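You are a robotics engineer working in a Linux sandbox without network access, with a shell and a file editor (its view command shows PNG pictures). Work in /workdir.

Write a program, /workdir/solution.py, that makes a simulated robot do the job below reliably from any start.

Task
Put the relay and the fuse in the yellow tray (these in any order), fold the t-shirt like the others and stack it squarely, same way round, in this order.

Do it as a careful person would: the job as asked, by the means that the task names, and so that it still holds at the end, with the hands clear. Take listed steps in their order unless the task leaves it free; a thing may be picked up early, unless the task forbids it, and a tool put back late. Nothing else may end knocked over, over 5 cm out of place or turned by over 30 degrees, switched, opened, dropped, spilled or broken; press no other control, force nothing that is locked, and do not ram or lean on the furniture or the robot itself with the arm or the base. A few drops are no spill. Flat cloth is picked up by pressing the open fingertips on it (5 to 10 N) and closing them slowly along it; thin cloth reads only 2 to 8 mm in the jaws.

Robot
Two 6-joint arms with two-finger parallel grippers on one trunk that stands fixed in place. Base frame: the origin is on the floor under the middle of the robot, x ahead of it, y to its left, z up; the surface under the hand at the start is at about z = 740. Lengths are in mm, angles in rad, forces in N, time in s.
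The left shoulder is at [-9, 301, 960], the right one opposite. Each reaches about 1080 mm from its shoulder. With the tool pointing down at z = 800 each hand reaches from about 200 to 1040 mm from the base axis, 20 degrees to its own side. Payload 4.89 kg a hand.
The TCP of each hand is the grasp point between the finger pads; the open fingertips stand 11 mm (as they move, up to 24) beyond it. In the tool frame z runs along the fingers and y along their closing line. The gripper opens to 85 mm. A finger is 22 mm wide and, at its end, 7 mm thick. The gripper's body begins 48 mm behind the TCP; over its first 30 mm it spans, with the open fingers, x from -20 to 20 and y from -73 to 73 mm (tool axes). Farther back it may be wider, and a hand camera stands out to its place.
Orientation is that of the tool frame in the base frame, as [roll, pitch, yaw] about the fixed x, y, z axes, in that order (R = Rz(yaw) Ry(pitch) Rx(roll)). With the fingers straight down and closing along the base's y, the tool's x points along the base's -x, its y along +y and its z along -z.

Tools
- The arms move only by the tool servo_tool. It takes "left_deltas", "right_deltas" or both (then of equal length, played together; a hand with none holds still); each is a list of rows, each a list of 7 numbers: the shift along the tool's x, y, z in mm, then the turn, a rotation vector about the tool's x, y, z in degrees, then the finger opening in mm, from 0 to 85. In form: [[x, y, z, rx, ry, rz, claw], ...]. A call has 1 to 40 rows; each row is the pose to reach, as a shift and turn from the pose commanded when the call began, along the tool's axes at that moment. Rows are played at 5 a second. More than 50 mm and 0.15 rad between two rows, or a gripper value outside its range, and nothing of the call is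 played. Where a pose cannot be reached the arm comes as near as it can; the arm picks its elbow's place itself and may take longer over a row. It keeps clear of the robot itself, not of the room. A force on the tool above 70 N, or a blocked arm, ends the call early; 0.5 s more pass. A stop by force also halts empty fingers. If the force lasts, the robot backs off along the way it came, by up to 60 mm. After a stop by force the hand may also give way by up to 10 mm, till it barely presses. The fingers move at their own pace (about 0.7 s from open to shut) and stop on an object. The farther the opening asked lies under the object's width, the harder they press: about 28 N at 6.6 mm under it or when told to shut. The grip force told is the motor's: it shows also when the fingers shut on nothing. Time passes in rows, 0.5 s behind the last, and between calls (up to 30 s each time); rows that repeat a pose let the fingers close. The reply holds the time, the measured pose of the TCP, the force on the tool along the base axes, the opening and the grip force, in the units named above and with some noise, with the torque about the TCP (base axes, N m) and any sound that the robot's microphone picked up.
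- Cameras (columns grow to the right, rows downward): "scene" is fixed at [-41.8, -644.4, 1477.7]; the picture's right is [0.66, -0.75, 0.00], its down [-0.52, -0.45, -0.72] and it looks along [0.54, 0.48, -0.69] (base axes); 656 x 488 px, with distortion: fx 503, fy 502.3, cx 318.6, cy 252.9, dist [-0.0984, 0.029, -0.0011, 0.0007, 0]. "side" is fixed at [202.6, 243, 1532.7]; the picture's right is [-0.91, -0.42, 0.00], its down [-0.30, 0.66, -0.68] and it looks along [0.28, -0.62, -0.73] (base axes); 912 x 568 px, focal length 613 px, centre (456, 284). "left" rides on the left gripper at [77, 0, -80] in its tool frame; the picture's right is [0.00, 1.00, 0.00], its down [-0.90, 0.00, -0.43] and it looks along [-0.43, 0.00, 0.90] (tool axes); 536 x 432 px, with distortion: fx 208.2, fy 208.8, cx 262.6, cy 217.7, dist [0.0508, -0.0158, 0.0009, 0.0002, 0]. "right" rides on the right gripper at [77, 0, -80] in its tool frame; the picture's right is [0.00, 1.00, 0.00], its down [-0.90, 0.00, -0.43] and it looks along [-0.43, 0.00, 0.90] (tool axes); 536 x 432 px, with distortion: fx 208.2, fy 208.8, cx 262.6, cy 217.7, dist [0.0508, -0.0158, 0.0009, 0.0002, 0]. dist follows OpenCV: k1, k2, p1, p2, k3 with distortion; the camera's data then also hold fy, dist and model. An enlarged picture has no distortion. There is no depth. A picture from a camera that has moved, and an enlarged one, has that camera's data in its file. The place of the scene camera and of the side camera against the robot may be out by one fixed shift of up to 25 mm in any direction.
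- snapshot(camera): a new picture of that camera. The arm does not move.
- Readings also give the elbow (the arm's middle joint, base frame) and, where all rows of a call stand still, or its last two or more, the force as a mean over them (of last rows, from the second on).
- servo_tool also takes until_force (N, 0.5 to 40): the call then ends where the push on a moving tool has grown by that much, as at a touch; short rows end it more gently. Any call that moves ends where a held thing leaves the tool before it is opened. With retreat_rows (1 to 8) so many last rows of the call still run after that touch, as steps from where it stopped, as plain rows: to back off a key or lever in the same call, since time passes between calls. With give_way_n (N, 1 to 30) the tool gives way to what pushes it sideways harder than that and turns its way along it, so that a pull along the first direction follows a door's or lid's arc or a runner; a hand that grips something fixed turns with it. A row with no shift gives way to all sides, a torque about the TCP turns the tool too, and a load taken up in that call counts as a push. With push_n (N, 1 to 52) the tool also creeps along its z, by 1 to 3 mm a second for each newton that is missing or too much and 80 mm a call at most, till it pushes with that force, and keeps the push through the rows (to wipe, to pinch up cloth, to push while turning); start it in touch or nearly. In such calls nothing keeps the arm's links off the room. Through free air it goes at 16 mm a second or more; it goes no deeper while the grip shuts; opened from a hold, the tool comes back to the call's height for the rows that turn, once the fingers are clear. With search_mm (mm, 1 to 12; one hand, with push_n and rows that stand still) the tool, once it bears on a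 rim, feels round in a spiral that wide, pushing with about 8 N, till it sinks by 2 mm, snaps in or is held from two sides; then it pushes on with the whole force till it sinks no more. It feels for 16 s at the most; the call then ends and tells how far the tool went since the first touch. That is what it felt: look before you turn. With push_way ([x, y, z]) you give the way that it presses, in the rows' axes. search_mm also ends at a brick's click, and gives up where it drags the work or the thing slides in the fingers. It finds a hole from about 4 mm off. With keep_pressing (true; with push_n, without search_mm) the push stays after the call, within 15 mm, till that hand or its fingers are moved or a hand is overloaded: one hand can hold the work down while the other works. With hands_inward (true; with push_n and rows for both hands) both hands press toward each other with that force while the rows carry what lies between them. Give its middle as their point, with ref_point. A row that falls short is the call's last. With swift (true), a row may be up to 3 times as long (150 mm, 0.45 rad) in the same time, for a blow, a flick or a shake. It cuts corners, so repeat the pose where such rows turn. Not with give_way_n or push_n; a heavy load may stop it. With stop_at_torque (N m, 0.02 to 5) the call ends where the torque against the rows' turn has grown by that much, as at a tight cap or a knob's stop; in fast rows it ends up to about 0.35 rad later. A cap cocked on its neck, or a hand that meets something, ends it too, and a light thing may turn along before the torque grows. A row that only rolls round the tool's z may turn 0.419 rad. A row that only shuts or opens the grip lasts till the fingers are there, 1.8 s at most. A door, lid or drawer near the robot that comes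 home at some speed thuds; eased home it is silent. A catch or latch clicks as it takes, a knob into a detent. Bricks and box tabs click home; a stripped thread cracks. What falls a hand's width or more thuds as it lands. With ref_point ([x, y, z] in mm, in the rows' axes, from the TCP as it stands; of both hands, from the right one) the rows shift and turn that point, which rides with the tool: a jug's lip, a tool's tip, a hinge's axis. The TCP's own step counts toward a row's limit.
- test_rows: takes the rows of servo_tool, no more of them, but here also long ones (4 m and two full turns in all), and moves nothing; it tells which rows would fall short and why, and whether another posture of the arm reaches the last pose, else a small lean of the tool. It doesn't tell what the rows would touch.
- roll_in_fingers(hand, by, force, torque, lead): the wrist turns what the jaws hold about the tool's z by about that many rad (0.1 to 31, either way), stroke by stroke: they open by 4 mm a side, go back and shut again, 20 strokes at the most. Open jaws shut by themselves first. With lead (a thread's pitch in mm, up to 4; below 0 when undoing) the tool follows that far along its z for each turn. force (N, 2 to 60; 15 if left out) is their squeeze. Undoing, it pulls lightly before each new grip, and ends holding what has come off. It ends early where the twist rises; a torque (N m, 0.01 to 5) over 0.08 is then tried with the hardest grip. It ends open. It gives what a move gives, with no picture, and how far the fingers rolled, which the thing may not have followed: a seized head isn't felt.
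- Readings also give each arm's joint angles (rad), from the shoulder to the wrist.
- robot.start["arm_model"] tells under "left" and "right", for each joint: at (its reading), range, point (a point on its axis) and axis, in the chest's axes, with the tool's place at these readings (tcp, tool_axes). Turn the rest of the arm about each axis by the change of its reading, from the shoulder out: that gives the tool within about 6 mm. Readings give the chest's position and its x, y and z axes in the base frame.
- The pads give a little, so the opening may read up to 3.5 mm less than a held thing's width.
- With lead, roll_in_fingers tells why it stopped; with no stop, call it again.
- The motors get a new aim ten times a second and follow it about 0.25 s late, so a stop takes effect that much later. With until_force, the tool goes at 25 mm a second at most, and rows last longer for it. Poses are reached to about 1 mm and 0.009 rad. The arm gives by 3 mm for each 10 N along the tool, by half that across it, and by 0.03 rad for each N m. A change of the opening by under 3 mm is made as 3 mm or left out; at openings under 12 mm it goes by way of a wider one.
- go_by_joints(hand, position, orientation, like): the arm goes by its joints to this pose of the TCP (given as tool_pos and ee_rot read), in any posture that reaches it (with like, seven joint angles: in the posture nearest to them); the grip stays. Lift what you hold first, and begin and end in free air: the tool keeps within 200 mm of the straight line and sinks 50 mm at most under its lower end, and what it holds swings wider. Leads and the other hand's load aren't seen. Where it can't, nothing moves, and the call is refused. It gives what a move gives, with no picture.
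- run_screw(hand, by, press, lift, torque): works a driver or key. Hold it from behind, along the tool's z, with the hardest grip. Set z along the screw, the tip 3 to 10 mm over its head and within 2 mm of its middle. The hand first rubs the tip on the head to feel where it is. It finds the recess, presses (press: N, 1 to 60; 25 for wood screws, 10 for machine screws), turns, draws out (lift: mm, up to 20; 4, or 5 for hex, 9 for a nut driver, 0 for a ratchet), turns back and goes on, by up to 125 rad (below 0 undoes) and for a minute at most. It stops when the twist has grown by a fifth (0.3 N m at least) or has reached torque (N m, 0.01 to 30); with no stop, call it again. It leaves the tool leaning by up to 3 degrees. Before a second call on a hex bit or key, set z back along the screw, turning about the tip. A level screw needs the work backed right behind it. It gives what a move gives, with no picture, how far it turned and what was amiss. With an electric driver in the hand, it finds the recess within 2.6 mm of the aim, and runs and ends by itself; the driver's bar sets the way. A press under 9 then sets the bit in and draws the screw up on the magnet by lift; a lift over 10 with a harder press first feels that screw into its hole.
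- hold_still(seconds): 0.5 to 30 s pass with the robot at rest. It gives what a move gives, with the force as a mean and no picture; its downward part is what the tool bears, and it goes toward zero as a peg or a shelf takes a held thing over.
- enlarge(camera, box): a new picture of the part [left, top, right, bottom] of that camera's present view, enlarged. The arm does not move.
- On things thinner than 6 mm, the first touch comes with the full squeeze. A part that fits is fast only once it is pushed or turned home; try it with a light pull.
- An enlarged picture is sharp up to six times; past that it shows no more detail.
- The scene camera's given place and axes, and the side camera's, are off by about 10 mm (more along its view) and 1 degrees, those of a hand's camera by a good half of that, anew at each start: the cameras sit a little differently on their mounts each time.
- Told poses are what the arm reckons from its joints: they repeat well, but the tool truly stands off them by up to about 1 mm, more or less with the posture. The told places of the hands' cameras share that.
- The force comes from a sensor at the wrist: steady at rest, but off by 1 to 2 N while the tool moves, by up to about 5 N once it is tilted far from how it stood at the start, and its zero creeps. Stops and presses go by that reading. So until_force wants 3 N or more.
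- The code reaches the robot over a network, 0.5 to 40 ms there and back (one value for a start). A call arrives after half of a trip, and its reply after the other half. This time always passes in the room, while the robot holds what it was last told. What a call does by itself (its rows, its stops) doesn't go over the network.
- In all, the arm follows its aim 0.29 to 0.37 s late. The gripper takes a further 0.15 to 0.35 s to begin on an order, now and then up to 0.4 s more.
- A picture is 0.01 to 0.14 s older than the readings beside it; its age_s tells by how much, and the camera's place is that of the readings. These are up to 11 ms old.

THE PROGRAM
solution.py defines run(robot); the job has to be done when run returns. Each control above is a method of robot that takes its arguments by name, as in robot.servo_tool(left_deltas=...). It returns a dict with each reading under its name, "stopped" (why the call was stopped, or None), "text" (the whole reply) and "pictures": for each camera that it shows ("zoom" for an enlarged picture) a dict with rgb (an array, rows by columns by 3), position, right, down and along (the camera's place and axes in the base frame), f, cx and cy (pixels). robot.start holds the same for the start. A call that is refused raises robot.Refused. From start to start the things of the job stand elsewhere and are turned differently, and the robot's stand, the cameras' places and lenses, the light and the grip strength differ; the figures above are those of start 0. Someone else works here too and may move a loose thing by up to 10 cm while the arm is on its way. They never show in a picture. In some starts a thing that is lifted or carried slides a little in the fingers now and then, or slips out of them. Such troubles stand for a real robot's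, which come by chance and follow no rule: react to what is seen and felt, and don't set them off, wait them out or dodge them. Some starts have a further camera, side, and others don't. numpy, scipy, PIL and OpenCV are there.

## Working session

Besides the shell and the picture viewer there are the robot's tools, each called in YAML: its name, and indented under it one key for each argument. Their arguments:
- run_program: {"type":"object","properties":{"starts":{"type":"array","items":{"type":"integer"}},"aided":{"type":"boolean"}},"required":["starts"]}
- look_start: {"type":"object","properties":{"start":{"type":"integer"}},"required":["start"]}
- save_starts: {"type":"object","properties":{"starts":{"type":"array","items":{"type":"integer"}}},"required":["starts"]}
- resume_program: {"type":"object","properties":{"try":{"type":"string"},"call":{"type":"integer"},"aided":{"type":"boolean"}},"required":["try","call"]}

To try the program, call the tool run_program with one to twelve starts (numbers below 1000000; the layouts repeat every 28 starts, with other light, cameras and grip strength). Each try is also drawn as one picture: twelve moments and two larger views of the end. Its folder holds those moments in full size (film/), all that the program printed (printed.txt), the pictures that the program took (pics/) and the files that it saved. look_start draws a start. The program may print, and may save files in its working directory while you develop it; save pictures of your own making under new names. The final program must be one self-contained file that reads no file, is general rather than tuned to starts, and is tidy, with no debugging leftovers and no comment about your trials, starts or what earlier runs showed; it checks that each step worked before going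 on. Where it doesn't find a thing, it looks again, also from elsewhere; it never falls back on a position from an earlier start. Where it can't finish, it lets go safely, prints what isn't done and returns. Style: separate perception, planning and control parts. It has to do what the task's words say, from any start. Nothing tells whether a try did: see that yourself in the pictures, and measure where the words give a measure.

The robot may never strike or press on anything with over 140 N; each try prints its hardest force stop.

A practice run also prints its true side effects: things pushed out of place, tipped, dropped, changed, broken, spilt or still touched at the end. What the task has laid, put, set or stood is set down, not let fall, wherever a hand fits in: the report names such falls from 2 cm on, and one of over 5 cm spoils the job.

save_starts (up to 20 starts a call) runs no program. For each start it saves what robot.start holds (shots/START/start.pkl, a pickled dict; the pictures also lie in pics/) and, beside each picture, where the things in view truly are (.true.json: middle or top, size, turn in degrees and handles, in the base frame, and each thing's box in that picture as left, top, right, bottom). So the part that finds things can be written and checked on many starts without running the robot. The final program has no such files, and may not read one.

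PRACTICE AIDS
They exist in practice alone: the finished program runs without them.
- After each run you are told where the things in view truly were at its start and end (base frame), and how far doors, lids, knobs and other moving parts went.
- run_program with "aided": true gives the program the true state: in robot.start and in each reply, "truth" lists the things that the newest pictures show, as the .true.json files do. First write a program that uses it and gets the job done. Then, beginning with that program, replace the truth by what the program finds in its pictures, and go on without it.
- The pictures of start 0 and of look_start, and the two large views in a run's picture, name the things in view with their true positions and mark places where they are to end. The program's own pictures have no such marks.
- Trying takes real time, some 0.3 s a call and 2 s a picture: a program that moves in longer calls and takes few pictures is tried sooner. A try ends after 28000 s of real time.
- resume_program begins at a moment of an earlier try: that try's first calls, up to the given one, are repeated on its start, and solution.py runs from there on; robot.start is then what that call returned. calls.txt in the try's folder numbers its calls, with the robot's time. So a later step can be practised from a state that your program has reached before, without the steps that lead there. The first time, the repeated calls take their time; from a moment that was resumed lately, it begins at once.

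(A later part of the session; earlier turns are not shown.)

```bash
cd /workdir && cat src/b2_cloth.py && cat src/h_run.py && cat src/z1.py
```

```text
# ======================================================================================
# Perception: the loose shirt
# ======================================================================================
# A place on the flat shirt is (distance down from the top of the collar, distance from the middle).
LENGTH, HALF_WIDTH = 660.0, 238.0
SLEEVE = np.array([(285.0, 250), (297, 286), (171, 371), (60, 215)])
FLANK = np.array([(340.0, HALF_WIDTH), (295, HALF_WIDTH)])
FAR_SEAM = np.array([(310.0, -HALF_WIDTH), (LENGTH, -HALF_WIDTH), (LENGTH, -70)])
CORNER = np.array([(170.0, 170), (0, 0), (170, -170)])


def neckline(depth, half=85.0, count=9):
    b = np.linspace(half, -half, count)
    return np.c_[depth * (1 - (b / half) ** 2) ** 0.65, b]


COLLAR = np.vstack([SLEEVE[-1:], neckline(22), SLEEVE[-1:] * (1, -1)])


class Sheet(Chart):
    """Where the loose shirt lies on the mat, seen from above. What the pile hides is unknown."""

    def __init__(self, views, mat, pile, level=TABLE + 5):
        half = vec(mat.length, mat.width) / 2 + 30
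        super().__init__(mat.centre - half, mat.centre + half, 3.0)
        cloth, bare = np.zeros((2,) + self.xy.shape[:2], bool)
        for view in views:
            kind, clear = view.kinds(self.xy, level), mat.outside(self.xy) < 8
            for z in (TABLE, TABLE + 20, PILE_TOP) if pile else ():
                share = (z - level) / (view.position[2] - level)
                clear &= pile.outside(self.xy + share * (view.position[:2] - self.xy)) > 17
            cloth |= clear & (kind == CLOTH)
            bare |= clear & np.isin(kind, (MAT, YELLOW))
        parts = blobs(grown(grown(cloth & ~bare, -2), 2), 300)
        if not parts:
            raise Trouble('the shirt is not to be seen')
        self.mask = ndimage.binary_fill_holes(parts[0])
        self.points = self.xy[self.mask]
        self.area = len(self.points) * self.step ** 2
        self.field = cv2.GaussianBlur(self.mask.astype('f4') - (bare & ~self.mask), (0, 0), 1.7)

    def tip(self, reach, depth=42.0):
        """A spot just inside the cloth where a measure (one value for each point) is greatest, and the way in."""
        end = self.points[np.argmax(reach)]
        inward = unit(self.points[norm(self.points - end, axis=1) < depth].mean(0) - end)
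        return end + depth / 2 * inward, inward

    def edge(self, xy, direction, reach=330.0):
        """Where a line from a point first meets the cloth."""
        line = xy + np.outer(np.arange(0, reach, 1.5), direction)
        inside = self.read(self.mask.astype('f4'), line, cv2.INTER_LINEAR) > 0.5
        if not inside.any():
            raise Trouble('the shirt does not lie where it was laid')
        return line[np.argmax(inside)]

    def agreement(self, chain, frames):
        """How well a piece of outline follows the cloth's edge, for each frame (x, y, angle); 1 is best."""
        points, normals = (a @ (1, 1j) for a in along_outline(chain, 12.0, closed=False))
        origins, turns = (frames[:, :2] @ (1, 1j))[:, None], np.exp(1j * np.radians(frames[:, 2:]))
        inner, outer = (origins + turns * (points + s * normals) for s in (-8, 8))
        inner, outer = (self.read(self.field, np.stack([z.real, z.imag], -1), cv2.INTER_LINEAR) for z in (inner, outer))
        return (inner - outer).sum(1) / (0.6 + 0.7 * (abs(inner) + abs(outer) > 0.3) * 2).sum(1)


def best_frame(fit, tries, count):
    """The best fit and its frame, polished from so many of the best tries (x, y, angle) that lie apart."""
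    tries, found = tries[np.argsort(-fit(tries))], []
    while len(found) < count and len(tries):
        best = polish(lambda p: -fit(p[None])[0], tries[0], vec(8, 8, 3))
        found.append((fit(best[None])[0], Patch(best[:2], best[2], 0, 0)))
        tries = tries[norm(tries[:, :2] - tries[0, :2], axis=1) > 70]
    return max(found, key=lambda f: f[0])


def find_collar(sheet):
    """The fit and the frame, pointing left or right, in which the shoulders and a sleeve follow the cloth's edge."""
    def fit(frames):
        sleeves = [sheet.agreement(chain, frames) for chain in (SLEEVE, SLEEVE[::-1] * (1, -1))]
        return 0.45 * sheet.agreement(COLLAR, frames) + 0.25 * sheet.agreement(COLLAR[1:-1], frames) \
            + 0.3 * np.max(sleeves, 0)

    border, angles = sheet.outline(sheet.mask)[::3], np.r_[-150:-41:6, 42:151:6]
    return best_frame(fit, np.vstack([np.c_[border - 22 * way(a), np.full(len(border), a)] for a in angles]), 3)


def refit_collar(sheet, guess, reach):
    """The fit and the frame, near a guess, in which the shoulders and the near side follow the cloth's edge."""
    def fit(frames):
        return sum(w * sheet.agreement(chain, frames) for w, chain in (
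            (0.55, COLLAR), (0.3, COLLAR[1:-1]), (0.05, SLEEVE), (0.1, FLANK)))

    steps = np.arange(-reach, reach + 1, 10.0)
    return best_frame(fit, np.array([np.r_[guess.point(a, b), guess.angle + turn]
                                     for a in steps for b in steps for turn in range(-15, 16, 5)]), 1)


def find_far_side(sheet):
    """The fit and the frame, pointing left, in which the far sleeve, side and hem corner follow the cloth's edge."""
    def fit(frames):
        return 0.6 * sheet.agreement(FAR_SEAM, frames) + 0.4 * sheet.agreement(SLEEVE[::-1] * (1, -1), frames)

    border = sheet.outline(sheet.mask)[::3]
    return best_frame(fit, np.vstack([np.c_[border - LENGTH * way(a) + HALF_WIDTH * way(a + 90), np.full(len(border), a)]
                                      for a in range(45, 116, 5)]), 2)


def find_hem_corner(sheet):
    """The fit and the place of a square corner with long edges on the cloth's far side; left is better than right."""
    middle = sheet.points.mean(0)

    def fit(frames):
        return sheet.agreement(CORNER, frames) + (frames[:, 1] - middle[1]) / 8000

    border = sheet.outline(sheet.mask)[::2]
    border = border[border[:, 0] > middle[0]]
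    value, frame = best_frame(fit, np.vstack([np.c_[border, np.full(len(border), a)] for a in range(100, 261, 6)]), 2)
    return value, frame.centre


def neckline_strength(view, frame, level):
    """How clearly a line runs across the cloth where the front's neckline would be."""
    offsets = np.arange(-30.0, 45.0, 1.5)
    curve = neckline(85, count=41)[6:-6]
    normals = unit(np.gradient(curve, axis=0)) @ np.array([[0, 1], [-1, 0]])
    best = 0.0
    for shift in (-12, -6, 0, 6, 12):
        shade = view.shade(frame.points(curve[:, None] + (0, shift) + offsets[:, None] * normals[:, None]), level)
        ridge = ndimage.gaussian_filter1d(shade, 4.0, axis=1) - ndimage.gaussian_filter1d(shade, 1.0, axis=1)
        best = max(best, np.percentile(ndimage.maximum_filter1d(ridge, 3, axis=1), 30, axis=0)[8:-8].max())
    return best


def creased(view, frame, level, depth):
    """The share of the chest in which creases or edges show, darker by so much than the cloth beside them."""
    local = Chart((0, -150), (PACKET[0], 150), 2.0).xy
    shade = cv2.GaussianBlur(view.shade(frame.points(local), level), (0, 0), sigmaX=1.8, sigmaY=1.2)
    chest = (abs(local - (195, 0)) < (150, 122)).all(-1) & (norm(local / (128, 112), axis=-1) > 1)
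    return (cv2.morphologyEx(shade, cv2.MORPH_BLACKHAT, disc(6))[chest] > depth).mean()


def lengths(sheet, frame, sides):
    """How far the cloth reaches from the collar, along lines at these distances from the middle."""
    return vec(*(frame.local(sheet.edge(frame.point(LENGTH + 90, b), -way(frame.angle), 650))[0] for b in sides))


def widths(sheet, frame, a):
    """Where the cloth's near and far edges lie, so far down from the collar."""
    return vec(*(frame.local(sheet.edge(frame.point(a, 380 * s), -s * way(frame.angle + 90), 380))[1] for s in (1, -1)))


def far_side(sheet, frame, flat):
    """The spots by which to lift the shirt's far side: at its shoulder and toward its hem; None if they don't show."""
    local, inward = frame.local(sheet.points), way(frame.angle + 90)
    shoulder = frame.point(80, -190)
    low, _ = sheet.tip(np.where(local[:, 0] > 440, local @ (1, -0.7), -np.inf), 50)
    try:
        shift = norm(sheet.edge(shoulder, inward, 70) - shoulder)
        if flat and frame.local(low)[0] > 590:
            low = sheet.edge(frame.point(580, -330), inward) + 22 * inward
    except Trouble:
        return None
    shoulder = shoulder + (shift + 15) * inward * (shift > 1)
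    return [shoulder, low] if (440 if flat else 470) < norm(low - shoulder) < 640 else None


def overhangs(sheet, pile):
    """How far cloth stands out over each of the pile's edges: collar end, left, other end, right."""
    local = pile.local(sheet.points)
    local = local[pile.outside(sheet.points) < 200]
    return np.r_[local.max(0), -local.min(0)] - np.tile(PACKET, 2) / 2


def bulge(sheet, pile):
    """How far cloth stands out of the straight course of the stack's sides and of its lower end."""
    points, worst = sheet.points[pile.outside(sheet.points) < 200], 0.0
    for turn, length in ((90, PACKET[0]), (180, PACKET[1]), (270, PACKET[0])):
        out, along = pile._replace(angle=pile.angle + turn).local(points).T
        stations = np.arange(20 - length / 2, length / 2 - 19, 12)
        edge = vec(*(out[abs(along - station) < 6].max(initial=0) for station in stations))
        edge -= theilslopes(edge, stations)[0] * stations
        worst = max(worst, edge.max() - np.median(edge))
    return worst


def stack_shirt(bench):
    pile = Pile(bench)
    tried('folding and stacking the shirt', Shirt(bench, pile).fold_and_stack)
    tried('putting the pile back', pile.put_back)


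def tried(what, step):
    """Takes a step. Tells whether it worked, and prints what is not done if it did not."""
    try:
        step()
    except SETBACKS as trouble:
        print('Not done: %s, as %s.' % (what, trouble))
        note('NOT DONE %s: %s' % (what, trouble), trace=True)
        return False
    note('DONE ' + what)
    return True


def run(robot):
    bench = Bench(Hands(robot))
    parts, tray = Parts(bench), Tray(bench)
    if tried('the whole job', bench.explore):
        tried('putting the relay and the fuse in the tray', parts.stow_all)
        tried('setting the tray aside', tray.set_aside)
        tried('folding and stacking the shirt', partial(stack_shirt, bench))
        tried('putting the tray back', tray.put_back)
        tried('keeping the relay and the fuse in the tray', parts.confirm)
    tried('drawing the hands back', bench.withdraw)


import time, json, traceback
LOG = open('log.txt', 'a')
def log(*a): print(*a, file=LOG, flush=True)
np.set_printoptions(precision=1, suppress=True, linewidth=200)
V = {}; D = dict(t0=time.time(), k=0, T=None, cap=99000)
class Abort(BaseException): pass
class Spy:
    def __init__(s, r): s.r = r; s.start = r.start; s.Refused = r.Refused; s.n = 0; s.take(r.start)
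    def take(s, o):
        for t in o.get('truth') or []:
            if t['name'] == 'orange t-shirt' and 'own_corners' in t: D['T'] = t
        P = sorted([t for t in o.get('truth') or [] if t['name'].startswith('folded')], key=lambda t: -t['centre'][2])
        if P: D['P'] = [(t['centre'][:2], wrap(t['yaw'] + 90)) for t in P]
    def __getattr__(s, k):
        def f(**a):
            if time.time() - D['t0'] > D['cap']: raise Abort()
            o = getattr(s.r, k)(**a); s.n += 1; s.take(o)
            if o.get('stopped'): log('   stop', s.n, o['stopped'][:150])
            if 'out of reach' in o.get('text', ''): log('   short', s.n, [l for l in o['text'].split(chr(10)) if 'reach' in l])
            return o
        return f
def overlay(sheet, views, level, lines, marks):
    ims = [sample(v.rgb, *v.project(sheet.xy, level)) for v in views]; im = ims[0]
    if len(views) > 1:
        k0, k1 = (v.kinds(sheet.xy, level) for v in views)
        use = ((sheet.xy[..., 1] < (views[0].position[1] + views[1].position[1]) / 2) & (k1 != 0)) | (k0 == 0); im[use] = ims[1][use]
    sc = 2; im = cv2.resize(np.clip(im * .88, 0, 255).astype('u1')[::-1, ::-1, ::-1].copy(), None, fx=sc, fy=sc); H, W = sheet.mask.shape
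    px = lambda p: np.round((np.c_[W - 1 - (p[:, 1] - sheet.low[1]) / sheet.step, H - 1 - (p[:, 0] - sheet.low[0]) / sheet.step] + .5) * sc - .5).astype('i4')
    for pts, col in lines: cv2.polylines(im, [px(np.array(pts))], False, col, 1, cv2.LINE_AA)
    for m in marks: cv2.circle(im, tuple(int(x) for x in px(np.array([m]))[0]), 4, (0, 255, 0), 1, cv2.LINE_AA)
    if D['T']:
        for i, c in enumerate(D['T']['own_corners'] + [D['T']['neck']]): cv2.putText(im, '0123n'[i], tuple(int(x) for x in px(np.array([c[:2]]))[0] + (-4, 4)), 0, .4, (0, 0, 0), 1)
    return im
def note(text, *cams, sheet=None, marks=(), frame=None, box=None, views=None, level=TABLE + 5, trace=False, pile=False, face=None):
    hands = D['hands']; o = hands.reading
    for c in cams:
        if c in hands.robot.start['pictures'] and not D.get('standin'): hands.robot.snapshot(camera=c)
    log(f"[#{hands.robot.n} t={o['clock']:.1f} real={time.time() - D['t0']:.0f}] {text} |".replace('np.float64', '').replace('array', ''), *[f"{h[0].upper()} {' '.join('%.0f' % x for x in hands.pose[h][:6])} F{','.join('%.0f' % x for x in o[h + '_contact_force'])} g{o[h + '_finger_gap']}" for h in HANDS if hands.pose[h][GAP] < 80])
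    if D['T'] and (cams or sheet): log('      ~', *[','.join('%.0f' % x for x in c) for c in D['T']['own_corners'] + [D['T']['neck']]], 'top', round(D['T']['top_z']))
    if pile and 'P' in D: log('      pile truth', D['P'])
    if face is not None and D['T']:
        c = np.array(D['T']['own_corners'])[:, :2]; log('   truth face', ((c[3] - c[2]) @ across(-way(face.angle)) > 0) != bool(D.get('standin')))
    if trace: log(traceback.format_exc()[-900:])
    if sheet is not None:
        lines = [(sheet.outline(sheet.mask), (90, 40, 0))]
        if frame is not None and frame.length == 0: lines.append(([frame.point(*p) for p in np.vstack([SLEEVE, neckline(22), SLEEVE[::-1] * (1, -1)])], (255, 255, 255)))
        elif frame is not None: lines += [([frame.point(0, b), frame.point(660, b)], (255, 255, 255)) for b in (143, -143)]
        if box is not None: lines.append((np.vstack([box.corners()] * 2), (255, 255, 255)))
        im = overlay(sheet, views or sheet.views, level, lines, marks); cv2.putText(im, f'#{hands.robot.n} {text[:40]}', (4, 14), 0, .5, (0, 0, 0), 1); cv2.imwrite(f"n{D['k']:02d}.jpg", im); D['k'] += 1
_init = Sheet.__init__
def _init2(s, views, *a): s.views = views; _init(s, views, *a)
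Sheet.__init__ = _init2
_shut, _press, _move = Handling.shut, Handling.press, Hands.move
def shut2(s, *a, **k): note('down'); _shut(s, *a, **k); note('shut')
def move2(s, *legs, **k):
    try: _move(s, *legs, **k)
    except Trouble as t:
        if 'no room' in str(t):
            start = dict(s.pose)
            for leg in legs:
                g = leg[0] if isinstance(leg, tuple) else leg; d = densify(s.arms, {h: [start[h]] + list(g.get(h, [])) for h in HANDS}, 30.); start.update({h: p[-1] for h, p in d.items()})
                sh = {h: s.arms[h].shape(d[h]) for h in HANDS}; ld = link_distance(sh['left'][1], sh['right'][1])
                log('WHY', [(h, sh[h][0].min().round(), d[h][sh[h][0].argmin()].round().tolist(), 'low', ((sh[h][1][:, 2:7, :, 2].min(2) - Arm.RADII[2:7]).min() - TABLE).round(), 'wall', wall_room(sh[h][1], s.wall).min().round()) for h in HANDS], ld.min().round(), [d[h][ld.argmin()].round().tolist() for h in HANDS])
        raise
Handling.shut, Hands.move = shut2, move2
_hinit, _explore, _pinit, _run = Hands.__init__, Bench.explore, Pile.__init__, run
def hinit(s, r): D['hands'] = s; _hinit(s, r)
def explore(b): _explore(b); log('mat', b.mat, '\ntray', b.tray, '\npile', b.pile)
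def pinit(s, b): _pinit(s, b); log('home', s.home)
Hands.__init__, Bench.explore, Pile.__init__ = hinit, explore, pinit
def run(robot):
    D['standin'] = 'WORLD' in globals()
    try: _run(Spy(robot)); note('END', 'scene')
    except Abort: log('ABORT')
    except Exception: log(traceback.format_exc())
def flat(robot, once=True):
    for t in WORLD.things.values(): t['p'][:2] = WORLD.tray[:2]
    Parts.stow_all = Parts.confirm = lambda s: None; clear = Pile.clear_lane; flat0 = Shirt.lies_flat; n = [0]; att = Shirt.attempt; k = [0]
    def clear2(s, y, room):
        clear(s, y, room)
        if n[0]: return True
        lane = Shirt(s.bench, s).lane; WORLD.c.flat((lane.near + 235, lane.middle(385, 380) + 330), -90, True); WORLD.c.set(WORLD.c.x + [0, 0, 12]); WORLD.quiet = 0; s.hands.wait(1); return True
    def flat2(*a): n[0] += 1; flat0(*a); return True
    def stop(s, *a): Shirt.TIME = 0; raise Trouble('stop')
    def att2(s):
        k[0] += 1
        if k[0] == (1 if once else 2): s.time_left = lambda: 1000 if s.busy else 0
        s.busy = True
        try: att(s)
        finally: s.busy = False
    Pile.clear_lane = clear2; Shirt.attempt = att2
    globals().update(neckline_strength=lambda *a: 1., creased=lambda *a: 0.); Shirt.lies_flat = flat2
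    if once: Shirt.shake_out = stop
    else: Shirt.spread = stop
    run(robot)
def back(robot):
    def bad(s): raise Trouble('forced')
    Shirt.inspect = bad; flat(robot, False)
def heap(robot):
    Shirt.TIME = 330; run(robot)
```

```bash
cd /workdir && cat src/a_head.py src/b_see.py
```

```text
"""Puts the relay and the fuse in the tray, then folds the T-shirt and stacks it on the pile."""
import itertools
from collections import namedtuple
from contextlib import suppress
from functools import partial

import cv2
import numpy as np
from scipy import ndimage
from scipy.optimize import minimize
from scipy.spatial.transform import Rotation
from scipy.stats import theilslopes

# Lengths are in mm, angles in degrees, forces in N, all in the base frame.
TABLE = 740.0
PILE_TOP = TABLE + 39
PACKET = (372.0, 286.0)
HANDS = ('left', 'right')
SIDE = {'left': 1, 'right': -1}
OTHER = {'left': 'right', 'right': 'left'}
UP = np.array([0.0, 0.0, 1.0])
norm = np.linalg.norm


class Trouble(Exception):
    """A step did not work out."""


class Cramped(Trouble):
    """The arms cannot make a move where the things lie."""


# A picture that shows nothing of what was expected can also leave a measurement without points.
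SETBACKS = (Trouble, ValueError, IndexError, cv2.error)


def vec(*values):
    return np.array(values, float)


def unit(v):
    return v / np.maximum(norm(v, axis=-1, keepdims=True), 1e-9)


def way(angle):
    """Level unit vector at an angle from the x axis."""
    return vec(np.cos(np.radians(angle)), np.sin(np.radians(angle)))


def angle_of(v):
    return np.degrees(np.arctan2(v[..., 1], v[..., 0]))


def wrap(angle, period=360.0):
    return (angle + period / 2) % period - period / 2


def across(v):
    """A level vector turned a quarter turn to the left."""
    return vec(-v[1], v[0])


def at(xy, z):
    return vec(xy[0], xy[1], z)



# ======================================================================================
# Perception: pictures and things
# ======================================================================================
UNKNOWN, MAT, CLOTH, YELLOW, RED, PALE = range(6)
MAT_COLOUR = vec(110, 145, 185)
# Outline of an open fingertip in its hand's camera (across and down, per unit of depth), and its depth.
FINGER = np.array([[0.496, 0.251], [0.46, 0.203], [0.39, 0.203], [0.363, 0.316], [0.37, 0.357], [0.415, 0.459]])
FINGER_DEPTH = 112.0


def sample(image, u, v, mode=cv2.INTER_LINEAR):
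    """The image at the given columns and rows, in an array of any shape."""
    flat = np.zeros((2, -(-u.size // 1024) * 1024), np.float32)
    flat[:, :u.size] = u.ravel(), v.ravel()
    values = cv2.remap(image, flat[0].reshape(-1, 1024), flat[1].reshape(-1, 1024), mode)
    return values.reshape(flat.shape[1], -1)[:u.size].reshape(u.shape + image.shape[2:])


def along_outline(corners, step, closed=True):
    """Evenly spaced points on a polygon, with the normals that point to the right of its course."""
    points, normals = [], []
    for a, b in zip(corners, np.roll(corners, -1, 0) if closed else corners[1:]):
        count = max(1, int(round(norm(b - a) / step)))
        points.append(a + np.outer((np.arange(count) + 0.5) / count, b - a))
        normals.append(np.tile(-across(unit(b - a)), (count, 1)))
    return np.vstack(points), np.vstack(normals)


def polish(cost, guess, steps):
    """The nearest minimum of a cost."""
    simplex = guess + np.vstack([0 * steps, np.diag(steps)])
    return minimize(cost, guess, method='Nelder-Mead', options=dict(initial_simplex=simplex, xatol=0.2, fatol=1e-3)).x


def disc(radius):
    return cv2.getStructuringElement(cv2.MORPH_ELLIPSE, (2 * int(radius) + 1,) * 2)


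def grown(mask, radius):
    return (cv2.dilate if radius > 0 else cv2.erode)(mask.astype(np.uint8), disc(abs(radius))) > 0


def blobs(mask, least):
    """The connected parts of a mask that have at least so many pixels, largest first."""
    count, labels, stats, _ = cv2.connectedComponentsWithStats(mask.astype(np.uint8))
    order = sorted(range(1, count), key=lambda i: -stats[i, cv2.CC_STAT_AREA])
    return [labels == i for i in order if stats[i, cv2.CC_STAT_AREA] >= least]


class View:
    """One picture: where its pixels look and what kind of surface each shows."""

    def __init__(self, picture, mount=(0.0, 0.0, 0.0, 0.0)):
        self.axes = np.array([picture[k] for k in ('right', 'down', 'along')], float)
        self.position = vec(*picture['position']) + vec(*mount[:3]) @ self.axes
        self.axes = Rotation.from_rotvec([0, 0, -mount[3]]).as_matrix() @ self.axes
        self.lens = np.array([[picture['f'], 0, picture['cx']],
                              [0, picture.get('fy', picture['f']), picture['cy']], [0, 0, 1]])
        self.dist = vec(*picture.get('dist', np.zeros(5)))
        rgb = cv2.GaussianBlur(np.asarray(picture['rgb'], np.float32), (0, 0), 0.6)
        blue = (rgb[..., 2] > 1.15 * rgb[..., 0]) & (rgb[..., 2] > 70)
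        self.rgb = rgb * (MAT_COLOUR / np.median(rgb[blue], 0) if blue.mean() > 0.03 else np.ones(3)).astype('f4')
        hue, sat, self.value = cv2.split(cv2.cvtColor(self.rgb / 255, cv2.COLOR_RGB2HSV))
        hue, lit = (hue + 90) % 360 - 90, self.value > 0.2
        self.kind = np.select([(hue > 190) & (hue < 235) & (sat > 0.24) & (self.value > 0.3),
                               (hue > 9) & (hue < np.where(sat > 0.56, 30, 26)) & (sat > 0.42) & lit,
                               (hue > 40) & (hue < 70) & (sat > np.where(self.value > 0.95, 0.36, 0.5)) & lit,
                               (hue > -30) & (hue < 5) & (sat > 0.38) & lit,
                               (sat <= 0.24) & (self.value > 0.55)], [MAT, CLOTH, YELLOW, RED, PALE]).astype(np.uint8)

    def pixels(self, x, y):
        k1, k2, p1, p2, k3 = self.dist.tolist()
        r2 = np.minimum(x * x + y * y, 4.0)
        bulge = 1 + r2 * (k1 + r2 * (k2 + r2 * k3))
        return ((x * bulge + 2 * p1 * x * y + p2 * (r2 + 2 * x * x)) * self.lens[0, 0] + self.lens[0, 2],
                (y * bulge + 2 * p2 * x * y + p1 * (r2 + 2 * y * y)) * self.lens[1, 1] + self.lens[1, 2])

    def project(self, xy, z):
        local = (xy - self.position[:2]) @ self.axes[:, :2].T + np.multiply.outer(z - self.position[2], self.axes[:, 2])
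        depth = np.maximum(local[..., 2], 1e-3)
        return self.pixels(np.clip(local[..., 0] / depth, -9, 9), np.clip(local[..., 1] / depth, -9, 9))

    def kinds(self, xy, z):
        return sample(self.kind, *self.project(xy, z), cv2.INTER_NEAREST)

    def shade(self, xy, z):
        return np.log(sample(self.rgb[..., 1], *self.project(xy, z)) + 5)

    def shows(self, xy, z):
        return sample(np.ones_like(self.kind), *self.project(xy, z), cv2.INTER_NEAREST) > 0

    def rays(self, mask):
        pixels = np.argwhere(mask)[:, None, ::-1].astype(np.float64)
        flat = cv2.undistortPoints(np.ascontiguousarray(pixels), self.lens, self.dist)[:, 0]
        return np.c_[flat, np.ones(len(flat))] @ self.axes

    def on_level(self, mask, z):
        """Where the marked pixels meet a level plane."""
        rays = self.rays(mask)
        return self.position[:2] + rays[:, :2] * (z - self.position[2]) / np.minimum(rays[:, 2:], -0.05)

    def mount_error(self):
        """Shift and roll of a hand's camera, from where its open fingertips show; None if unclear."""
        steps = np.arange(-0.11, 0.11, 0.002)
        shifts = np.stack(np.meshgrid(steps, steps), -1).reshape(-1, 1, 2)
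        found = []
        for side in (-1, 1):
            points, normals = (a * (side, 1) for a in along_outline(FINGER, 0.012, closed=False))
            dark, light = (sample(self.value, *self.pixels(*np.moveaxis(points + shifts + s * normals, -1, 0)))
                           for s in (0.008, -0.008))
            score = np.tanh((light - dark) / 0.2).mean(1) - 0.5 * dark.mean(1)
            if score.max() < 0.45:
                return None
            found.append(shifts[score > score.max() - 0.02].mean((0, 1)))
        middle, spread = (found[0] + found[1]) / 2, (found[1] - found[0]) / 0.8
        shift = FINGER_DEPTH * vec(-middle[0] - 0.28 * spread[1], 0.28 * spread[0] - middle[1], spread[0])
        return np.r_[shift, -spread[1]]


class Patch(namedtuple('Patch', 'centre angle length width')):
    """A rectangle on the table; its length runs along its angle."""

    def local(self, xy):
        return (xy - self.centre) @ np.array([way(self.angle), way(self.angle + 90)]).T

    def point(self, ahead, left):
        return self.centre + ahead * way(self.angle) + left * way(self.angle + 90)

    def points(self, local):
        return self.centre + local @ np.array([way(self.angle), way(self.angle + 90)])

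    def outside(self, xy):
        """How far points lie outside of it; negative inside."""
        return (abs(self.local(xy)) - vec(self.length, self.width) / 2).max(-1)

    def nearest(self, xy, margin):
        """The nearest point that lies inside by a margin."""
        half = vec(self.length, self.width) / 2 - margin
        return self.point(*np.clip(self.local(xy), -half, half))

    def corners(self):
        return np.array([self.point(a * self.length / 2, b * self.width / 2)
                         for a, b in ((1, -1), (1, 1), (-1, 1), (-1, -1))])

    @staticmethod
    def around(points):
        centre, (a, b), angle = cv2.minAreaRect(points.astype(np.float32))
        return Patch(vec(*centre), wrap(angle + 90 * (b > a), 180), max(a, b), min(a, b))


class Chart:
    """A level grid over a part of the table."""

    def __init__(self, low, high, step):
        self.low, self.step = vec(*low), step
        self.xy = np.stack(np.meshgrid(*(np.arange(a, b, step) for a, b in zip(low, high)), indexing='ij'), -1)

    def read(self, image, xy, mode=cv2.INTER_NEAREST):
        cells = (xy - self.low) / self.step
        return sample(image, cells[..., 1], cells[..., 0], mode)

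    @classmethod
    def over(cls, patch, margin, step):
        return cls(patch.corners().min(0) - margin, patch.corners().max(0) + margin, step)

    def outline(self, mask):
        """The outer border of a mask, counter-clockwise."""
        found = cv2.findContours(mask.astype(np.uint8), cv2.RETR_EXTERNAL, cv2.CHAIN_APPROX_NONE)[0]
        return self.low + self.step * max(found, key=len)[:, 0, ::-1]


def find_mat(views):
    """The blue mat, whose edges run along the base's axes."""
    chart = Chart((0, -1700), (1600, 1100), 5.0)
    parts = blobs(grown(grown(np.any([v.kinds(chart.xy, TABLE) == MAT for v in views], 0), -2), 5), 6000)
    if not parts:
        return None
    rows, columns = (np.flatnonzero(n > 0.25 * n.max())[[0, -1]] for n in (parts[0].sum(1), parts[0].sum(0)))
    low, high = chart.xy[rows[0] + 3, columns[0] + 3], chart.xy[rows[1] - 3, columns[1] - 3]
    return Patch((low + high) / 2, 0.0, *(high - low))


def find_tray(views, mat):
    """The tray's rim, from the view that shows it best."""
    found = []
    for view in views:
        for part in blobs(view.kind == YELLOW, 300)[:3]:
            rim = Patch.around(view.on_level(part, TABLE + 27))
            cut = part[[0, -1]].any() or part[:, [0, -1]].any()
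            if not cut and mat.outside(rim.centre) < 120 and 145 < rim.length < 215 and 110 < rim.width < 175:
                found.append((norm(view.position[:2] - rim.centre), rim))
    return min(found, key=lambda f: f[0])[1] if found else None


def find_parts(view, name, mat):
    """All that may be the relay or the fuse, as (flaw, outline), best first."""
    kind, ground = view.kind, np.isin(view.kind, (MAT, YELLOW))
    redness = (view.rgb[..., 0] - view.rgb[..., 1]) / (view.rgb.sum(-1) + 30)
    enclosed = grown(grown(ground, 22), -23)
    seeds = [kind == RED, np.isin(kind, (RED, CLOTH))] if name == 'relay' else [grown(grown((kind == PALE) & enclosed, -1), 1)]
    seeds.append(grown(grown(~ground & enclosed, -2), 2))
    found = []
    for part in (p for mask in seeds for p in blobs(grown(grown(mask, 2), -2), 14)[:40]):
        if part.sum() > 9000 or part[[0, -1]].any() or part[:, [0, -1]].any():
            continue
        hull = cv2.convexHull(np.ascontiguousarray(np.argwhere(part)[:, ::-1]).astype(np.int32))
        part = cv2.fillConvexPoly(np.zeros(kind.shape, np.uint8), hull, 1) > 0
        points = view.on_level(part, TABLE + (19 if name == 'relay' else 23))
        box = Patch.around(points)._replace(centre=points.mean(0))
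        if mat.outside(box.centre) > 60 or not (13 < box.width < 55 and box.length < 95):
            continue
        near = grown(part, 2 + 0.12 * np.sqrt(part.sum()))
        ring = near & ~grown(part, 1)
        grey = (kind == UNKNOWN) & (view.value < 0.38) & (abs(redness) < 0.03)
        red = (redness[part] > 0.08).mean()
        flaw = 3 * grey[near].mean() + 0.5 * (1 - ground[ring].mean()) + (kind[ring] == CLOTH).mean()
        if name == 'relay':
            flaw += abs(box.width - 30) / 25 + 4 * max(0, 0.4 - red) + 0.5 * ((kind[part] == PALE).mean() < 0.02)
        else:
            flaw += abs(box.width - 23) / 20 + 4 * red + 2 * max(0, 0.5 - (kind[part] == PALE).mean())
            flaw += 6 * np.isin(kind[grown(part, 2)], (RED, CLOTH)).mean()
        if flaw < 0.75:
            found.append((flaw + norm(box.centre - view.position[:2]) / 2000, box))
    return sorted(found, key=lambda f: f[0])


def find_pile(views, mat, guess=None, level=PILE_TOP):
    """The folded shirts: the rectangle that has cloth inside and none around it. It points the way of the guess."""
    chart = Chart.over(guess or mat, 170, 3.0)
    kinds = [v.kinds(chart.xy, level) for v in views]
    bare = np.any([k == MAT for k in kinds], 0)
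    cloth = np.any([k == CLOTH for k in kinds], 0) & ~bare
    bare |= ~cloth & np.any([v.shows(chart.xy, level) for v in views], 0)
    depth = ndimage.distance_transform_edt(grown(grown(cloth, 2), -2)) * chart.step
    if guess:
        depth *= norm(chart.xy - guess.centre, axis=-1) < 160
    if depth.max() < 0.4 * PACKET[1]:
        return None
    field = cv2.GaussianBlur(cloth.astype('f4') - bare, (0, 0), 2.0)

    def misfit(p):
        points, normals = along_outline(Patch(p[:2], p[2], *PACKET).corners(), 12.0)
        return sum((chart.read(field, points + d * normals, cv2.INTER_LINEAR)
                    - chart.read(field, points - d * normals, cv2.INTER_LINEAR)).mean() for d in (7, 14, 28)) / 6

    seeds = chart.xy[depth > 0.85 * depth.max()]
    tries = [np.r_[xy, a] for xy in seeds[::len(seeds) // 25 + 1] for a in range(-90, 90, 10)]
    best = min((polish(misfit, p, vec(10, 10, 3)) for p in sorted(tries, key=misfit)[:4]), key=misfit)
    ahead = guess.angle if guess else 0.0
    return Patch(best[:2], ahead + wrap(best[2] - ahead, 180), *PACKET) if misfit(best) < -0.5 else None


def collar_first(view, pile):
    """The pile, pointing to the end at which its collar shows."""
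    def pattern(sense):
        shade = view.shade(pile.points(Chart((60, -80), (150, 80), 2.0).xy * (sense, 1)), PILE_TOP)
        return np.percentile(cv2.GaussianBlur(shade, (0, 0), 8) - cv2.GaussianBlur(shade, (0, 0), 1.5), 95)

    return pile if 1.3 * pattern(1) > pattern(-1) else pile._replace(angle=wrap(pile.angle + 180))


class Floor(Chart):
    """How much room each spot has to the wall and to what stands on the mat or left of it, the tray apart."""

    def __init__(self, views, mat, tray):
        half = vec(mat.length, mat.width) / 2
        super().__init__(mat.centre - half - 400, mat.centre + half + 400, 4.0)
        ahead, left = np.moveaxis(self.xy - mat.centre - half, -1, 0)
        free = np.any([np.isin(v.kinds(self.xy, TABLE), (MAT, CLOTH)) for v in views], 0)
        seen = np.any([v.shows(self.xy, TABLE) for v in views], 0)
        taken = grown(grown(seen & ~free & (mat.outside(self.xy) < -20) & (tray.outside(self.xy) > 30), -4), 4)
        colour = np.log(sample(views[0].rgb, *views[0].project(self.xy, TABLE)) + 5)
        tone = colour - np.median(colour[(abs(left - 55) < 25) & (abs(ahead + half[0]) < 250)], 0)
        plain = (abs(tone[..., 1]) < 0.22) & (abs(tone[..., 0] - tone[..., 2]) < 0.11)
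        taken |= ~plain & ~free & (left > 30) & (tray.outside(self.xy) > 30)
        self.room = ndimage.distance_transform_edt(~taken & (ahead < 0)).astype('f4') * self.step

    def __call__(self, xy):
        return self.read(self.room, xy)
```

```bash
cd /workdir && cat src/f_job.py src/e_ctl.py
```

```text
# ======================================================================================
# Control: the job
# ======================================================================================
class Bench:
    """What is known of the work place, and the looking that it takes."""

    def __init__(self, hands):
        self.hands, self.arms = hands, hands.arms
        self.mat = self.tray = self.pile = self.floor = None
        self.views = []

    @property
    def near(self):
        return self.mat.centre[0] - self.mat.length / 2

    def room(self, xy):
        """How much room spots of the table have to the things that stand on it."""
        return np.minimum(self.floor(xy), self.tray.outside(xy))

    def parked(self, hand, farther=0.0):
        y = SIDE[hand] * (max(420, SIDE[hand] * self.mat.centre[1] + 520) + farther)
        return pose((430, y), 1200, 0, self.hands.pose[hand][GAP])

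    def travel(self, goals, height=900.0, then=()):
        """Takes hands up and over to their goals; an idle hand that is in the way steps aside."""
        hands, best = self.hands, None
        raised = {h: shifted(p, max(0, height - p[2])) for h, p in hands.pose.items()}
        paths = {h: [raised[h]] + list(w) for h, w in goals.items()}
        plans = [[paths]]
        for farther in (0.0, 280.0):
            both = {h: [raised[h], self.parked(h, farther)] for h in HANDS if h not in goals and raised[h][GAP] > 20 and self.mat}
            both.update(paths)
            plans += [[both]] + [[{h: w} for h, w in order] for order in itertools.permutations(both.items())]
        for hand, other in itertools.permutations(HANDS):
            if raised[hand][GAP] > 20 and self.mat:
                low = shifted(self.parked(hand), raised[hand][2] - 1200)
                for way_out in ([shifted(raised[hand], xy=low[:2])], [raised[hand], low]):
                    plans.append([{hand: way_out + [self.parked(hand)]}] + [{h: w} for h, w in (
                        (other, paths.get(other)), (hand, goals.get(hand))) if w])
        for plan in plans:
            start, room = dict(hands.pose), np.inf
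            for leg in plan:
                room = min(room, hands.room(leg, start))
                start.update({h: w[-1] for h, w in leg.items()})
            if best is None or room > best[0] + 5:
                best = room, plan
            if room > 15:
                break
        hands.move(*best[1], *then)

    def survey(self, spread=0.0):
        """Pictures of the whole mat from both hands."""
        spots = {h: self.mat.centre + vec(-30, SIDE[h] * (300 + spread)) for h in HANDS}
        self.travel({h: [lookout(self.arms[h], vec(xy[0], np.clip(xy[1], *sorted((-50 * SIDE[h], 900 * SIDE[h])))), 660)]
                     for h, xy in spots.items()})
        self.views = [self.hands.look(h) for h in HANDS]
        return self.views

    def explore(self):
        """Finds the mat, the tray and the pile."""
        views = self.hands.first_views
        for lean in (0.0, -15.0, 15.0):
            self.hands.move({h: [pose(p[:2], 1260, 0, 85, (lean, 0))] for h, p in self.hands.pose.items()})
            views = views + [self.hands.look(h) for h in HANDS]
            self.mat = find_mat(views)
            if self.mat:
                break
        else:
            raise Trouble('the mat is not to be seen')
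        for spread in (0.0, 150.0, -100.0):
            views = views + self.survey(spread)
            self.mat = find_mat(views)
            self.tray = find_tray(views[2:], self.mat)
            self.pile = find_pile(views[-2:], self.mat)
            if self.tray and self.pile:
                self.hands.wall = self.mat.centre[0] + self.mat.length / 2 + 10
                return
        raise Trouble('the tray or the pile is not to be seen')

    def map_floor(self):
        """Notes where the table is free, and where the pile lies."""
        views = self.survey()
        self.tray = find_tray(views, self.mat) or self.tray
        self.floor = Floor(views, self.mat, self.tray)
        self.pile = find_pile(views, self.mat, self.pile) or self.pile

    def overlook(self, points, z, among=HANDS):
        """A picture of these points from above, and the hand that took it."""
        _, goal, hand = max((overlook(self.arms[h], points, z, self.hands.wall) + (h,) for h in among), key=lambda o: o[0])
        goals, other = {hand: [goal]}, self.hands.pose[OTHER[hand]]
        if norm(other[:2] - points.mean(0)) < 480:
            goals[OTHER[hand]] = [shifted(self.parked(OTHER[hand]), gap=85)]
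        self.travel(goals, 880)
        return self.hands.look(hand), hand

    def withdraw(self):
        """Opens the hands where they are and raises them clear of the table."""
        hands = self.hands
        hands.grip(HANDS, max(30, *(p[GAP] for p in hands.pose.values())))
        self.travel({h: [shifted(p, max(0, 1000 - p[2]))] for h, p in hands.pose.items()})

    def hand_for(self, *spots):
        """The hand that reaches these spots more easily."""
        return min(HANDS, key=lambda h: max(abs(norm(xy - self.arms[h].base[:2]) - 600) for xy in spots))


class Parts:
    """Puts the small parts in the tray."""
    NAMES = ('relay', 'fuse')

    def __init__(self, bench):
        self.bench, self.hands = bench, bench.hands
        self.seen, self.mistaken = {}, []

    def candidates(self, view, name):
        """What may be a part in a picture; the relay's white label is not the fuse."""
        found = find_parts(view, name, self.bench.mat)
        relays = find_parts(view, 'relay', self.bench.mat)[:1] if name == 'fuse' and found else []
        return [f for f in found if all(norm(f[1].centre - relay.centre) > 22 for _, relay in relays)]

    def record(self, views, names=NAMES):
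        """Records where these pictures show the parts; the clearest sight of each counts."""
        for name in names:
            found = [(flaw + 0.4 * sum(norm(box.centre - xy) < 40 for xy in self.mistaken), box)
                     for view in views for flaw, box in self.candidates(view, name)]
            flaw, box = min(found, key=lambda f: f[0], default=(np.inf, None))
            self.seen[name] = box if flaw < 0.8 else None

    def stowed(self, name):
        return self.seen[name] is not None and self.bench.tray.outside(self.seen[name].centre) < -8

    def find(self, name):
        """Looks over the mat, then along its edges from outside."""
        bench, mat = self.bench, self.bench.mat
        if self.seen[name] is None:
            self.record(bench.survey(), [name])
        for ahead, left in ((-1, 0.75), (-1, 0.3), (-0.2, 1.05), (-0.3, 0.4), (-1, -0.2), (0.3, 0.6)):
            if self.seen[name] is not None:
                return
            xy = mat.point(ahead * (mat.length / 2 + 20), left * mat.width / 2)
            hand = bench.hand_for(xy)
            with suppress(Trouble):
                bench.travel({hand: [camera_pose(bench.arms[hand], xy, TABLE + 380, bench.arms[hand].heading(xy))]})
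                self.record([self.hands.look(hand)], [name])
        if self.seen[name] is None:
            raise Trouble('the %s is not to be seen' % name)

    def sight(self, hand, name, around):
        """The part in a new picture, and the tray too if that shows."""
        view = self.hands.look(hand)
        self.bench.tray = find_tray([view], self.bench.mat) or self.bench.tray
        found = [box for _, box in self.candidates(view, name) if norm(box.centre - around) < 150]
        self.seen[name] = found[0] if found else None
        if not found:
            self.mistaken.append(around)
            raise Trouble('the %s is no longer where it was' % name)
        return found[0]

    def pick(self, hand, name):
        hands, arm, part = self.hands, self.hands.arms[hand], self.seen[name]
        for _ in range(4):
            eye = 2 * part.centre - self.bench.mat.nearest(part.centre, 40 if name == 'fuse' else 0)
            self.bench.travel({hand: [camera_pose(arm, eye, TABLE + 250, arm.heading(eye))]}, 860)
            part, before = self.sight(hand, name, part.centre), part
            if norm(part.centre - before.centre) > 35:
                continue
            others = [self.bench.tray] + [box for n, box in self.seen.items() if n != name and box is not None]
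            grasp = part_grasp(arm, part, name == 'relay' or part.length > 1.6 * part.width, others)
            hands.move({hand: [shifted(grasp, 62)]})
            if norm(self.sight(hand, name, part.centre).centre - part.centre) < 14:
                break
            part = self.seen[name]
        else:
            raise Trouble('the %s does not stay put' % name)
        hands.move({hand: [grasp]}, speed=140)
        hands.grip([hand], 10)
        if hands.gap(hand) < 14:
            raise Trouble('the %s is not in the fingers' % name)

    def place(self, hand, name):
        hands, arm = self.hands, self.hands.arms[hand]
        low = hands.pose[hand]
        for height in (45, 45, 17):
            tray = self.bench.tray
            slots = [tray.point(s * 0.21 * tray.length, 0) for s in (1, -1)]
            other = next((self.seen[n] for n in self.NAMES if n != name and self.stowed(n)), None)
            slot = max(slots, key=lambda xy: xy[0] if other is None else norm(xy - other.centre))
            goal = pose(slot, low[2] + height, nearest_yaw(arm, slot, tray.angle + 90), low[GAP])
            if height == 17:
                hands.move({hand: [goal]}, speed=120)
            elif norm(goal[:2] - hands.pose[hand][:2]) > 12:
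                self.bench.travel({hand: [goal]}, goal[2] + 14 * (other is not None))
                self.bench.tray = find_tray([hands.look(hand)], self.bench.mat) or tray
            if hands.gap(hand) < 14:
                raise Trouble('the %s slipped out' % name)
        hands.touch_down(hand, 20, 4)
        hands.grip([hand], hands.gap(hand) + 18)
        hands.move({hand: [shifted(hands.pose[hand], 75)]}, speed=250)

    def check(self, hand):
        tray, arm = self.bench.tray, self.hands.arms[hand]
        self.bench.travel({hand: [lookout(arm, tray.centre, 380, arm.heading(tray.centre))]}, 840)
        view, before = self.hands.look(hand), dict(self.seen)
        self.bench.tray = find_tray([view], self.bench.mat) or tray
        self.record([view])
        return before

    def stow_all(self):
        self.record(self.bench.views)
        self.stow_rest()

    def confirm(self):
        """Looks into the tray once more and puts back what has left it."""
        self.check(self.bench.hand_for(self.bench.tray.centre))
        self.stow_rest()

    def stow_rest(self):
        for _ in range(8):
            name = next((n for n in self.NAMES if not self.stowed(n)), None)
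            if name is None:
                return
            self.find(name)
            if self.stowed(name):
                continue
            hand = self.bench.hand_for(self.seen[name].centre, self.bench.tray.centre)
            try:
                self.pick(hand, name)
                self.place(hand, name)
            except Trouble as trouble:
                print('Trying again: %s.' % trouble)
                self.let_go(hand)
            before = self.check(hand)
            self.seen.update({n: box for n, box in before.items() if n != name and self.seen[n] is None})
        if not all(self.stowed(n) for n in self.NAMES):
            raise Trouble('the relay or the fuse is not in the tray')

    def let_go(self, hand):
        """Sets down whatever the hand still holds and opens it."""
        hands = self.hands
        if hands.pose[hand][GAP] < 20:
            if hands.gap(hand) > 14:
                hands.touch_down(hand, min(95, hands.pose[hand][2] - TABLE - 20), 4)
            hands.grip([hand], min(85, hands.gap(hand) + 25))


class Tray:
    """Sets the tray aside to make room for the shirt, and back."""

    def __init__(self, bench):
        self.bench, self.hands, self.arm = bench, bench.hands, bench.arms['left']
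        self.home = None

    def sight(self):
        bench = self.bench
        for distance in (330, 560):
            xy = bench.tray.centre
            bench.travel({'left': [lookout(self.arm, xy, distance, self.arm.heading(xy))]}, 860)
            tray = find_tray([self.hands.look('left')], bench.mat)
            if tray:
                bench.tray = tray
                return tray
        raise Trouble('the tray is not to be seen')

    def carry(self, goal):
        """Pinches a wall of the tray and takes it to a goal, just clear of the table."""
        hands = self.hands
        for _ in range(4):
            tray = self.bench.tray
            if norm(tray.centre - goal.centre) < 22 and abs(wrap(tray.angle - goal.angle, 180)) < 12:
                return
            course = tray_course(self.arm, tray, goal)
            self.bench.travel({'left': [shifted(course[0], 90)]}, 860, [({'left': [shifted(course[0], 24)]}, 250)])
            if not hands.touch_down('left', 25, 6):
                hands.grip(['left'], 0)
                note('tray held', 'side')
                if hands.gap('left') > 0.5:
                    with suppress(Trouble):
                        hands.move({'left': [shifted(p, 6, 0) for p in course] + [shifted(course[-1], gap=0)]}, speed=160)
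                        self.bench.tray = goal
                note('tray set', 'side')
                hands.grip(['left'], 30)
            hands.move({'left': [shifted(hands.pose['left'], 90)]}, speed=250)
            self.sight()
            note('tray %s' % (self.bench.tray,))
        raise Trouble('the tray does not get to its place')

    def set_aside(self):
        self.bench.map_floor()
        tray = self.sight()
        berth = tray_berth(self.arm, tray, self.bench.mat, self.bench.floor)
        note('berth %s' % (berth,))
        if tray.corners()[:, 1].min() < min(310, berth.corners()[:, 1].min() - 50):
            self.home = tray
            self.carry(berth)

    def put_back(self):
        if self.home:
            self.sight()
            self.carry(self.home)


class Pile:
    """Slides the pile of folded shirts to where the work needs it, and back."""

    def __init__(self, bench):
        self.bench, self.hands, self.level = bench, bench.hands, PILE_TOP
        view = self.sight()
        self.home = bench.pile = collar_first(view, bench.pile)

    def sight(self):
        """Finds the pile anew. Returns the picture."""
        bench = self.bench
        for margin in (60, 200, 330):
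            box = bench.pile._replace(length=PACKET[0] + margin, width=PACKET[1] + margin)
            view, _ = bench.overlook(box.corners(), self.level, ['right'])
            pile = find_pile([view], bench.mat, bench.pile, self.level)
            if pile:
                moved, bench.pile = norm(pile.centre - box.centre), pile
                if moved < margin / 2 + 15:
                    return view
        raise Trouble('the pile is not to be seen')

    def slide(self, strain, room=None):
        """Pushes the pile as long as that lowers a strain."""
        bench, hands = self.bench, self.hands
        pushes = Pushes(hands.arms['right'], bench.mat, room or bench.room)
        self.sight()
        for _ in range(9):
            push = pushes.best(bench.pile, strain)
            if push is None:
                break
            course, expected = pushes.course(bench.pile, *push)
            note('push %s -> %s' % (push, expected))
            try:
                bench.travel({'right': [shifted(course[0], 125)]}, 890, [({'right': course[:1]}, 220)])
                bench.pile = expected
                hands.move(({'right': course[1:-1]}, 120), ({'right': [course[-1], shifted(course[-1], 110)]}, 260))
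            except Trouble as trouble:
                print('Looking at the pile again: %s.' % trouble)
            self.sight()
            note('pile %s' % (bench.pile,), pile=True)
        note('strain %.0f' % strain(np.array([complex(*bench.pile.centre)]), np.radians([bench.pile.angle]))[0])

    def off_home(self, centres, angles):
        return abs(centres - complex(*self.home.centre)) + 3 * abs(wrap(np.degrees(angles) - self.home.angle))

    def clear_lane(self, y, room):
        """Slides the pile aside till all of it lies to the right of a line. Tells whether there was need to."""
        def strain(centres, angles):
            reach = abs(np.sin(angles)) * PACKET[0] / 2 + abs(np.cos(angles)) * PACKET[1] / 2
            return np.maximum(0, centres.imag + reach - y) + 0.1 * self.off_home(centres, angles)

        needed = self.bench.pile.corners()[:, 1].max() > y + 8
        if needed:
            self.slide(strain, room)
        return needed

    def put_back(self):
        self.slide(self.off_home)
        pile = self.bench.pile
        if norm(pile.centre - self.home.centre) > 40 or abs(wrap(pile.angle - self.home.angle)) > 20:
            raise Trouble('the pile is not back in its place')


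# ======================================================================================
# Control: hands and eyes
# ======================================================================================
class Hands:
    """Moves both hands and keeps track of where they were told to be."""

    def __init__(self, robot):
        self.robot, self.reading = robot, robot.start
        self.arms = {h: Arm(h, robot.start) for h in HANDS}
        self.pose = {h: self.measured(h, min(85.0, robot.start[h + '_finger_gap'])) for h in HANDS}
        self.mounts, self.wall = {h: [] for h in HANDS}, np.inf
        self.first_views = [self.view_of(h, robot.start['pictures'][h]) for h in HANDS]

    def measured(self, hand, gap):
        axes = Rotation.from_euler('xyz', self.reading[hand + '_ee_rot']).as_matrix()
        return self.arms[hand].pose_of(vec(*self.reading[hand + '_tool_pos']), axes, gap)

    def gap(self, hand):
        return self.reading[hand + '_finger_gap']

    def force(self, hand):
        return vec(*self.reading[hand + '_contact_force'])

    def play(self, rows, **options):
        """Plays poses at five a second. Returns why the robot stopped early, or None."""
        count = len(next(iter(rows.values())))
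        for first in range(0, count, 40):
            arguments, swift = dict(options), False
            for hand, poses in rows.items():
                poses = np.vstack([self.pose[hand], poses[first:first + 40]])
                axes = tool_axes(poses)
                turns = Rotation.from_matrix(axes[0].T @ axes)
                swift |= norm(np.diff(poses[:, :3], axis=0), axis=1).max() > 49
                swift |= (turns[:-1].inv() * turns[1:]).magnitude().max() > 0.147
                arguments[hand + '_deltas'] = np.c_[(poses[1:, :3] - poses[0, :3]) @ axes[0],
                                                    turns[1:].as_rotvec(degrees=True), poses[1:, GAP]].tolist()
            if swift:
                arguments['swift'] = True
            try:
                self.reading = self.robot.servo_tool(**arguments)
            except self.robot.Refused as refusal:
                return str(refusal)
            why = self.reading['stopped'] or ('out of reach' if 'out of reach' in self.reading['text'] else None)
            for hand, poses in rows.items():
                goal = poses[first:first + 40][-1]
                gap = goal[GAP] if not why or self.pose[hand][GAP] == goal[GAP] else np.clip(self.gap(hand), 0, 85)
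                seen = self.measured(hand, gap)
                self.pose[hand] = seen if why or norm(seen[:3] - goal[:3]) > 15 else goal.copy()
            if why:
                return why
        return None

    def run(self, *stages):
        """Plays stages of rows as one move; a hand that a stage leaves out holds still in it."""
        last = dict(self.pose)
        rows = {h: [] for stage in stages for h in stage}
        for stage in stages:
            count = len(next(iter(stage.values())))
            for hand in rows:
                rows[hand] += list(stage.get(hand, [last[hand]] * count))
                last[hand] = rows[hand][-1]
        why = self.play({h: np.array(r) for h, r in rows.items()})
        if why:
            raise Trouble('a move was cut short: %s' % why)

    def room(self, goals, start=None):
        start = start or self.pose
        dense = densify(self.arms, {h: [start[h]] + list(goals.get(h, [])) for h in HANDS}, 30.0)
        return spare_room(self.arms, {h: p[1:] if len(p) > 1 else p for h, p in dense.items()}, self.wall)

    def move(self, *legs, speed=650.0):
        """Moves through waypoints. A leg is a dict of them by hand, or such a dict and its own speed."""
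        start, stages = dict(self.pose), []
        for leg in legs:
            goals, pace = leg if isinstance(leg, tuple) else (leg, speed)
            if self.room(goals, start) < -12:
                raise Trouble('the arms have no room for a move')
            stages.append(timed(densify(self.arms, {h: [start[h]] + list(w) for h, w in goals.items()}), pace))
            start.update({h: rows[-1] for h, rows in stages[-1].items()})
        self.run(*stages)

    def grip(self, hands, gap):
        self.run({h: [shifted(self.pose[h], 0.1 * k, gap) for k in range(1, 7)] for h in hands})

    def touch_down(self, hand, depth, force):
        """Lowers a hand slowly till it bears on something. Tells whether it did."""
        rows = [shifted(self.pose[hand], -dz) for dz in np.arange(2.5, depth + 1, 2.5)]
        return self.play({hand: np.array(rows)}, until_force=force) is not None

    def wait(self, seconds):
        self.reading = self.robot.hold_still(seconds=seconds)

    def view_of(self, hand, picture):
        if len(self.mounts[hand]) < 5 and self.gap(hand) > 84.5 and 'dist' in picture:
            error = View(picture).mount_error()
            self.mounts[hand] += [] if error is None else [error]
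        return View(picture, np.median(self.mounts[hand] or [np.zeros(4)], 0))

    def look(self, hand):
        return self.view_of(hand, self.robot.snapshot(camera=hand)['pictures'][hand])

    def look_closely(self, hand, view, corners, z):
        """An enlarged picture of the part of a hand's present view that holds these points."""
        u, v = view.project(corners, z)
        rows, columns = view.kind.shape
        box = np.clip([u.min(), v.min(), u.max(), v.max()], 0, [columns, rows] * 2).astype(int)
        if min(box[2:] - box[:2]) < 20:
            return view
        return self.view_of(hand, self.robot.enlarge(camera=hand, box=box.tolist())['pictures']['zoom'])
```

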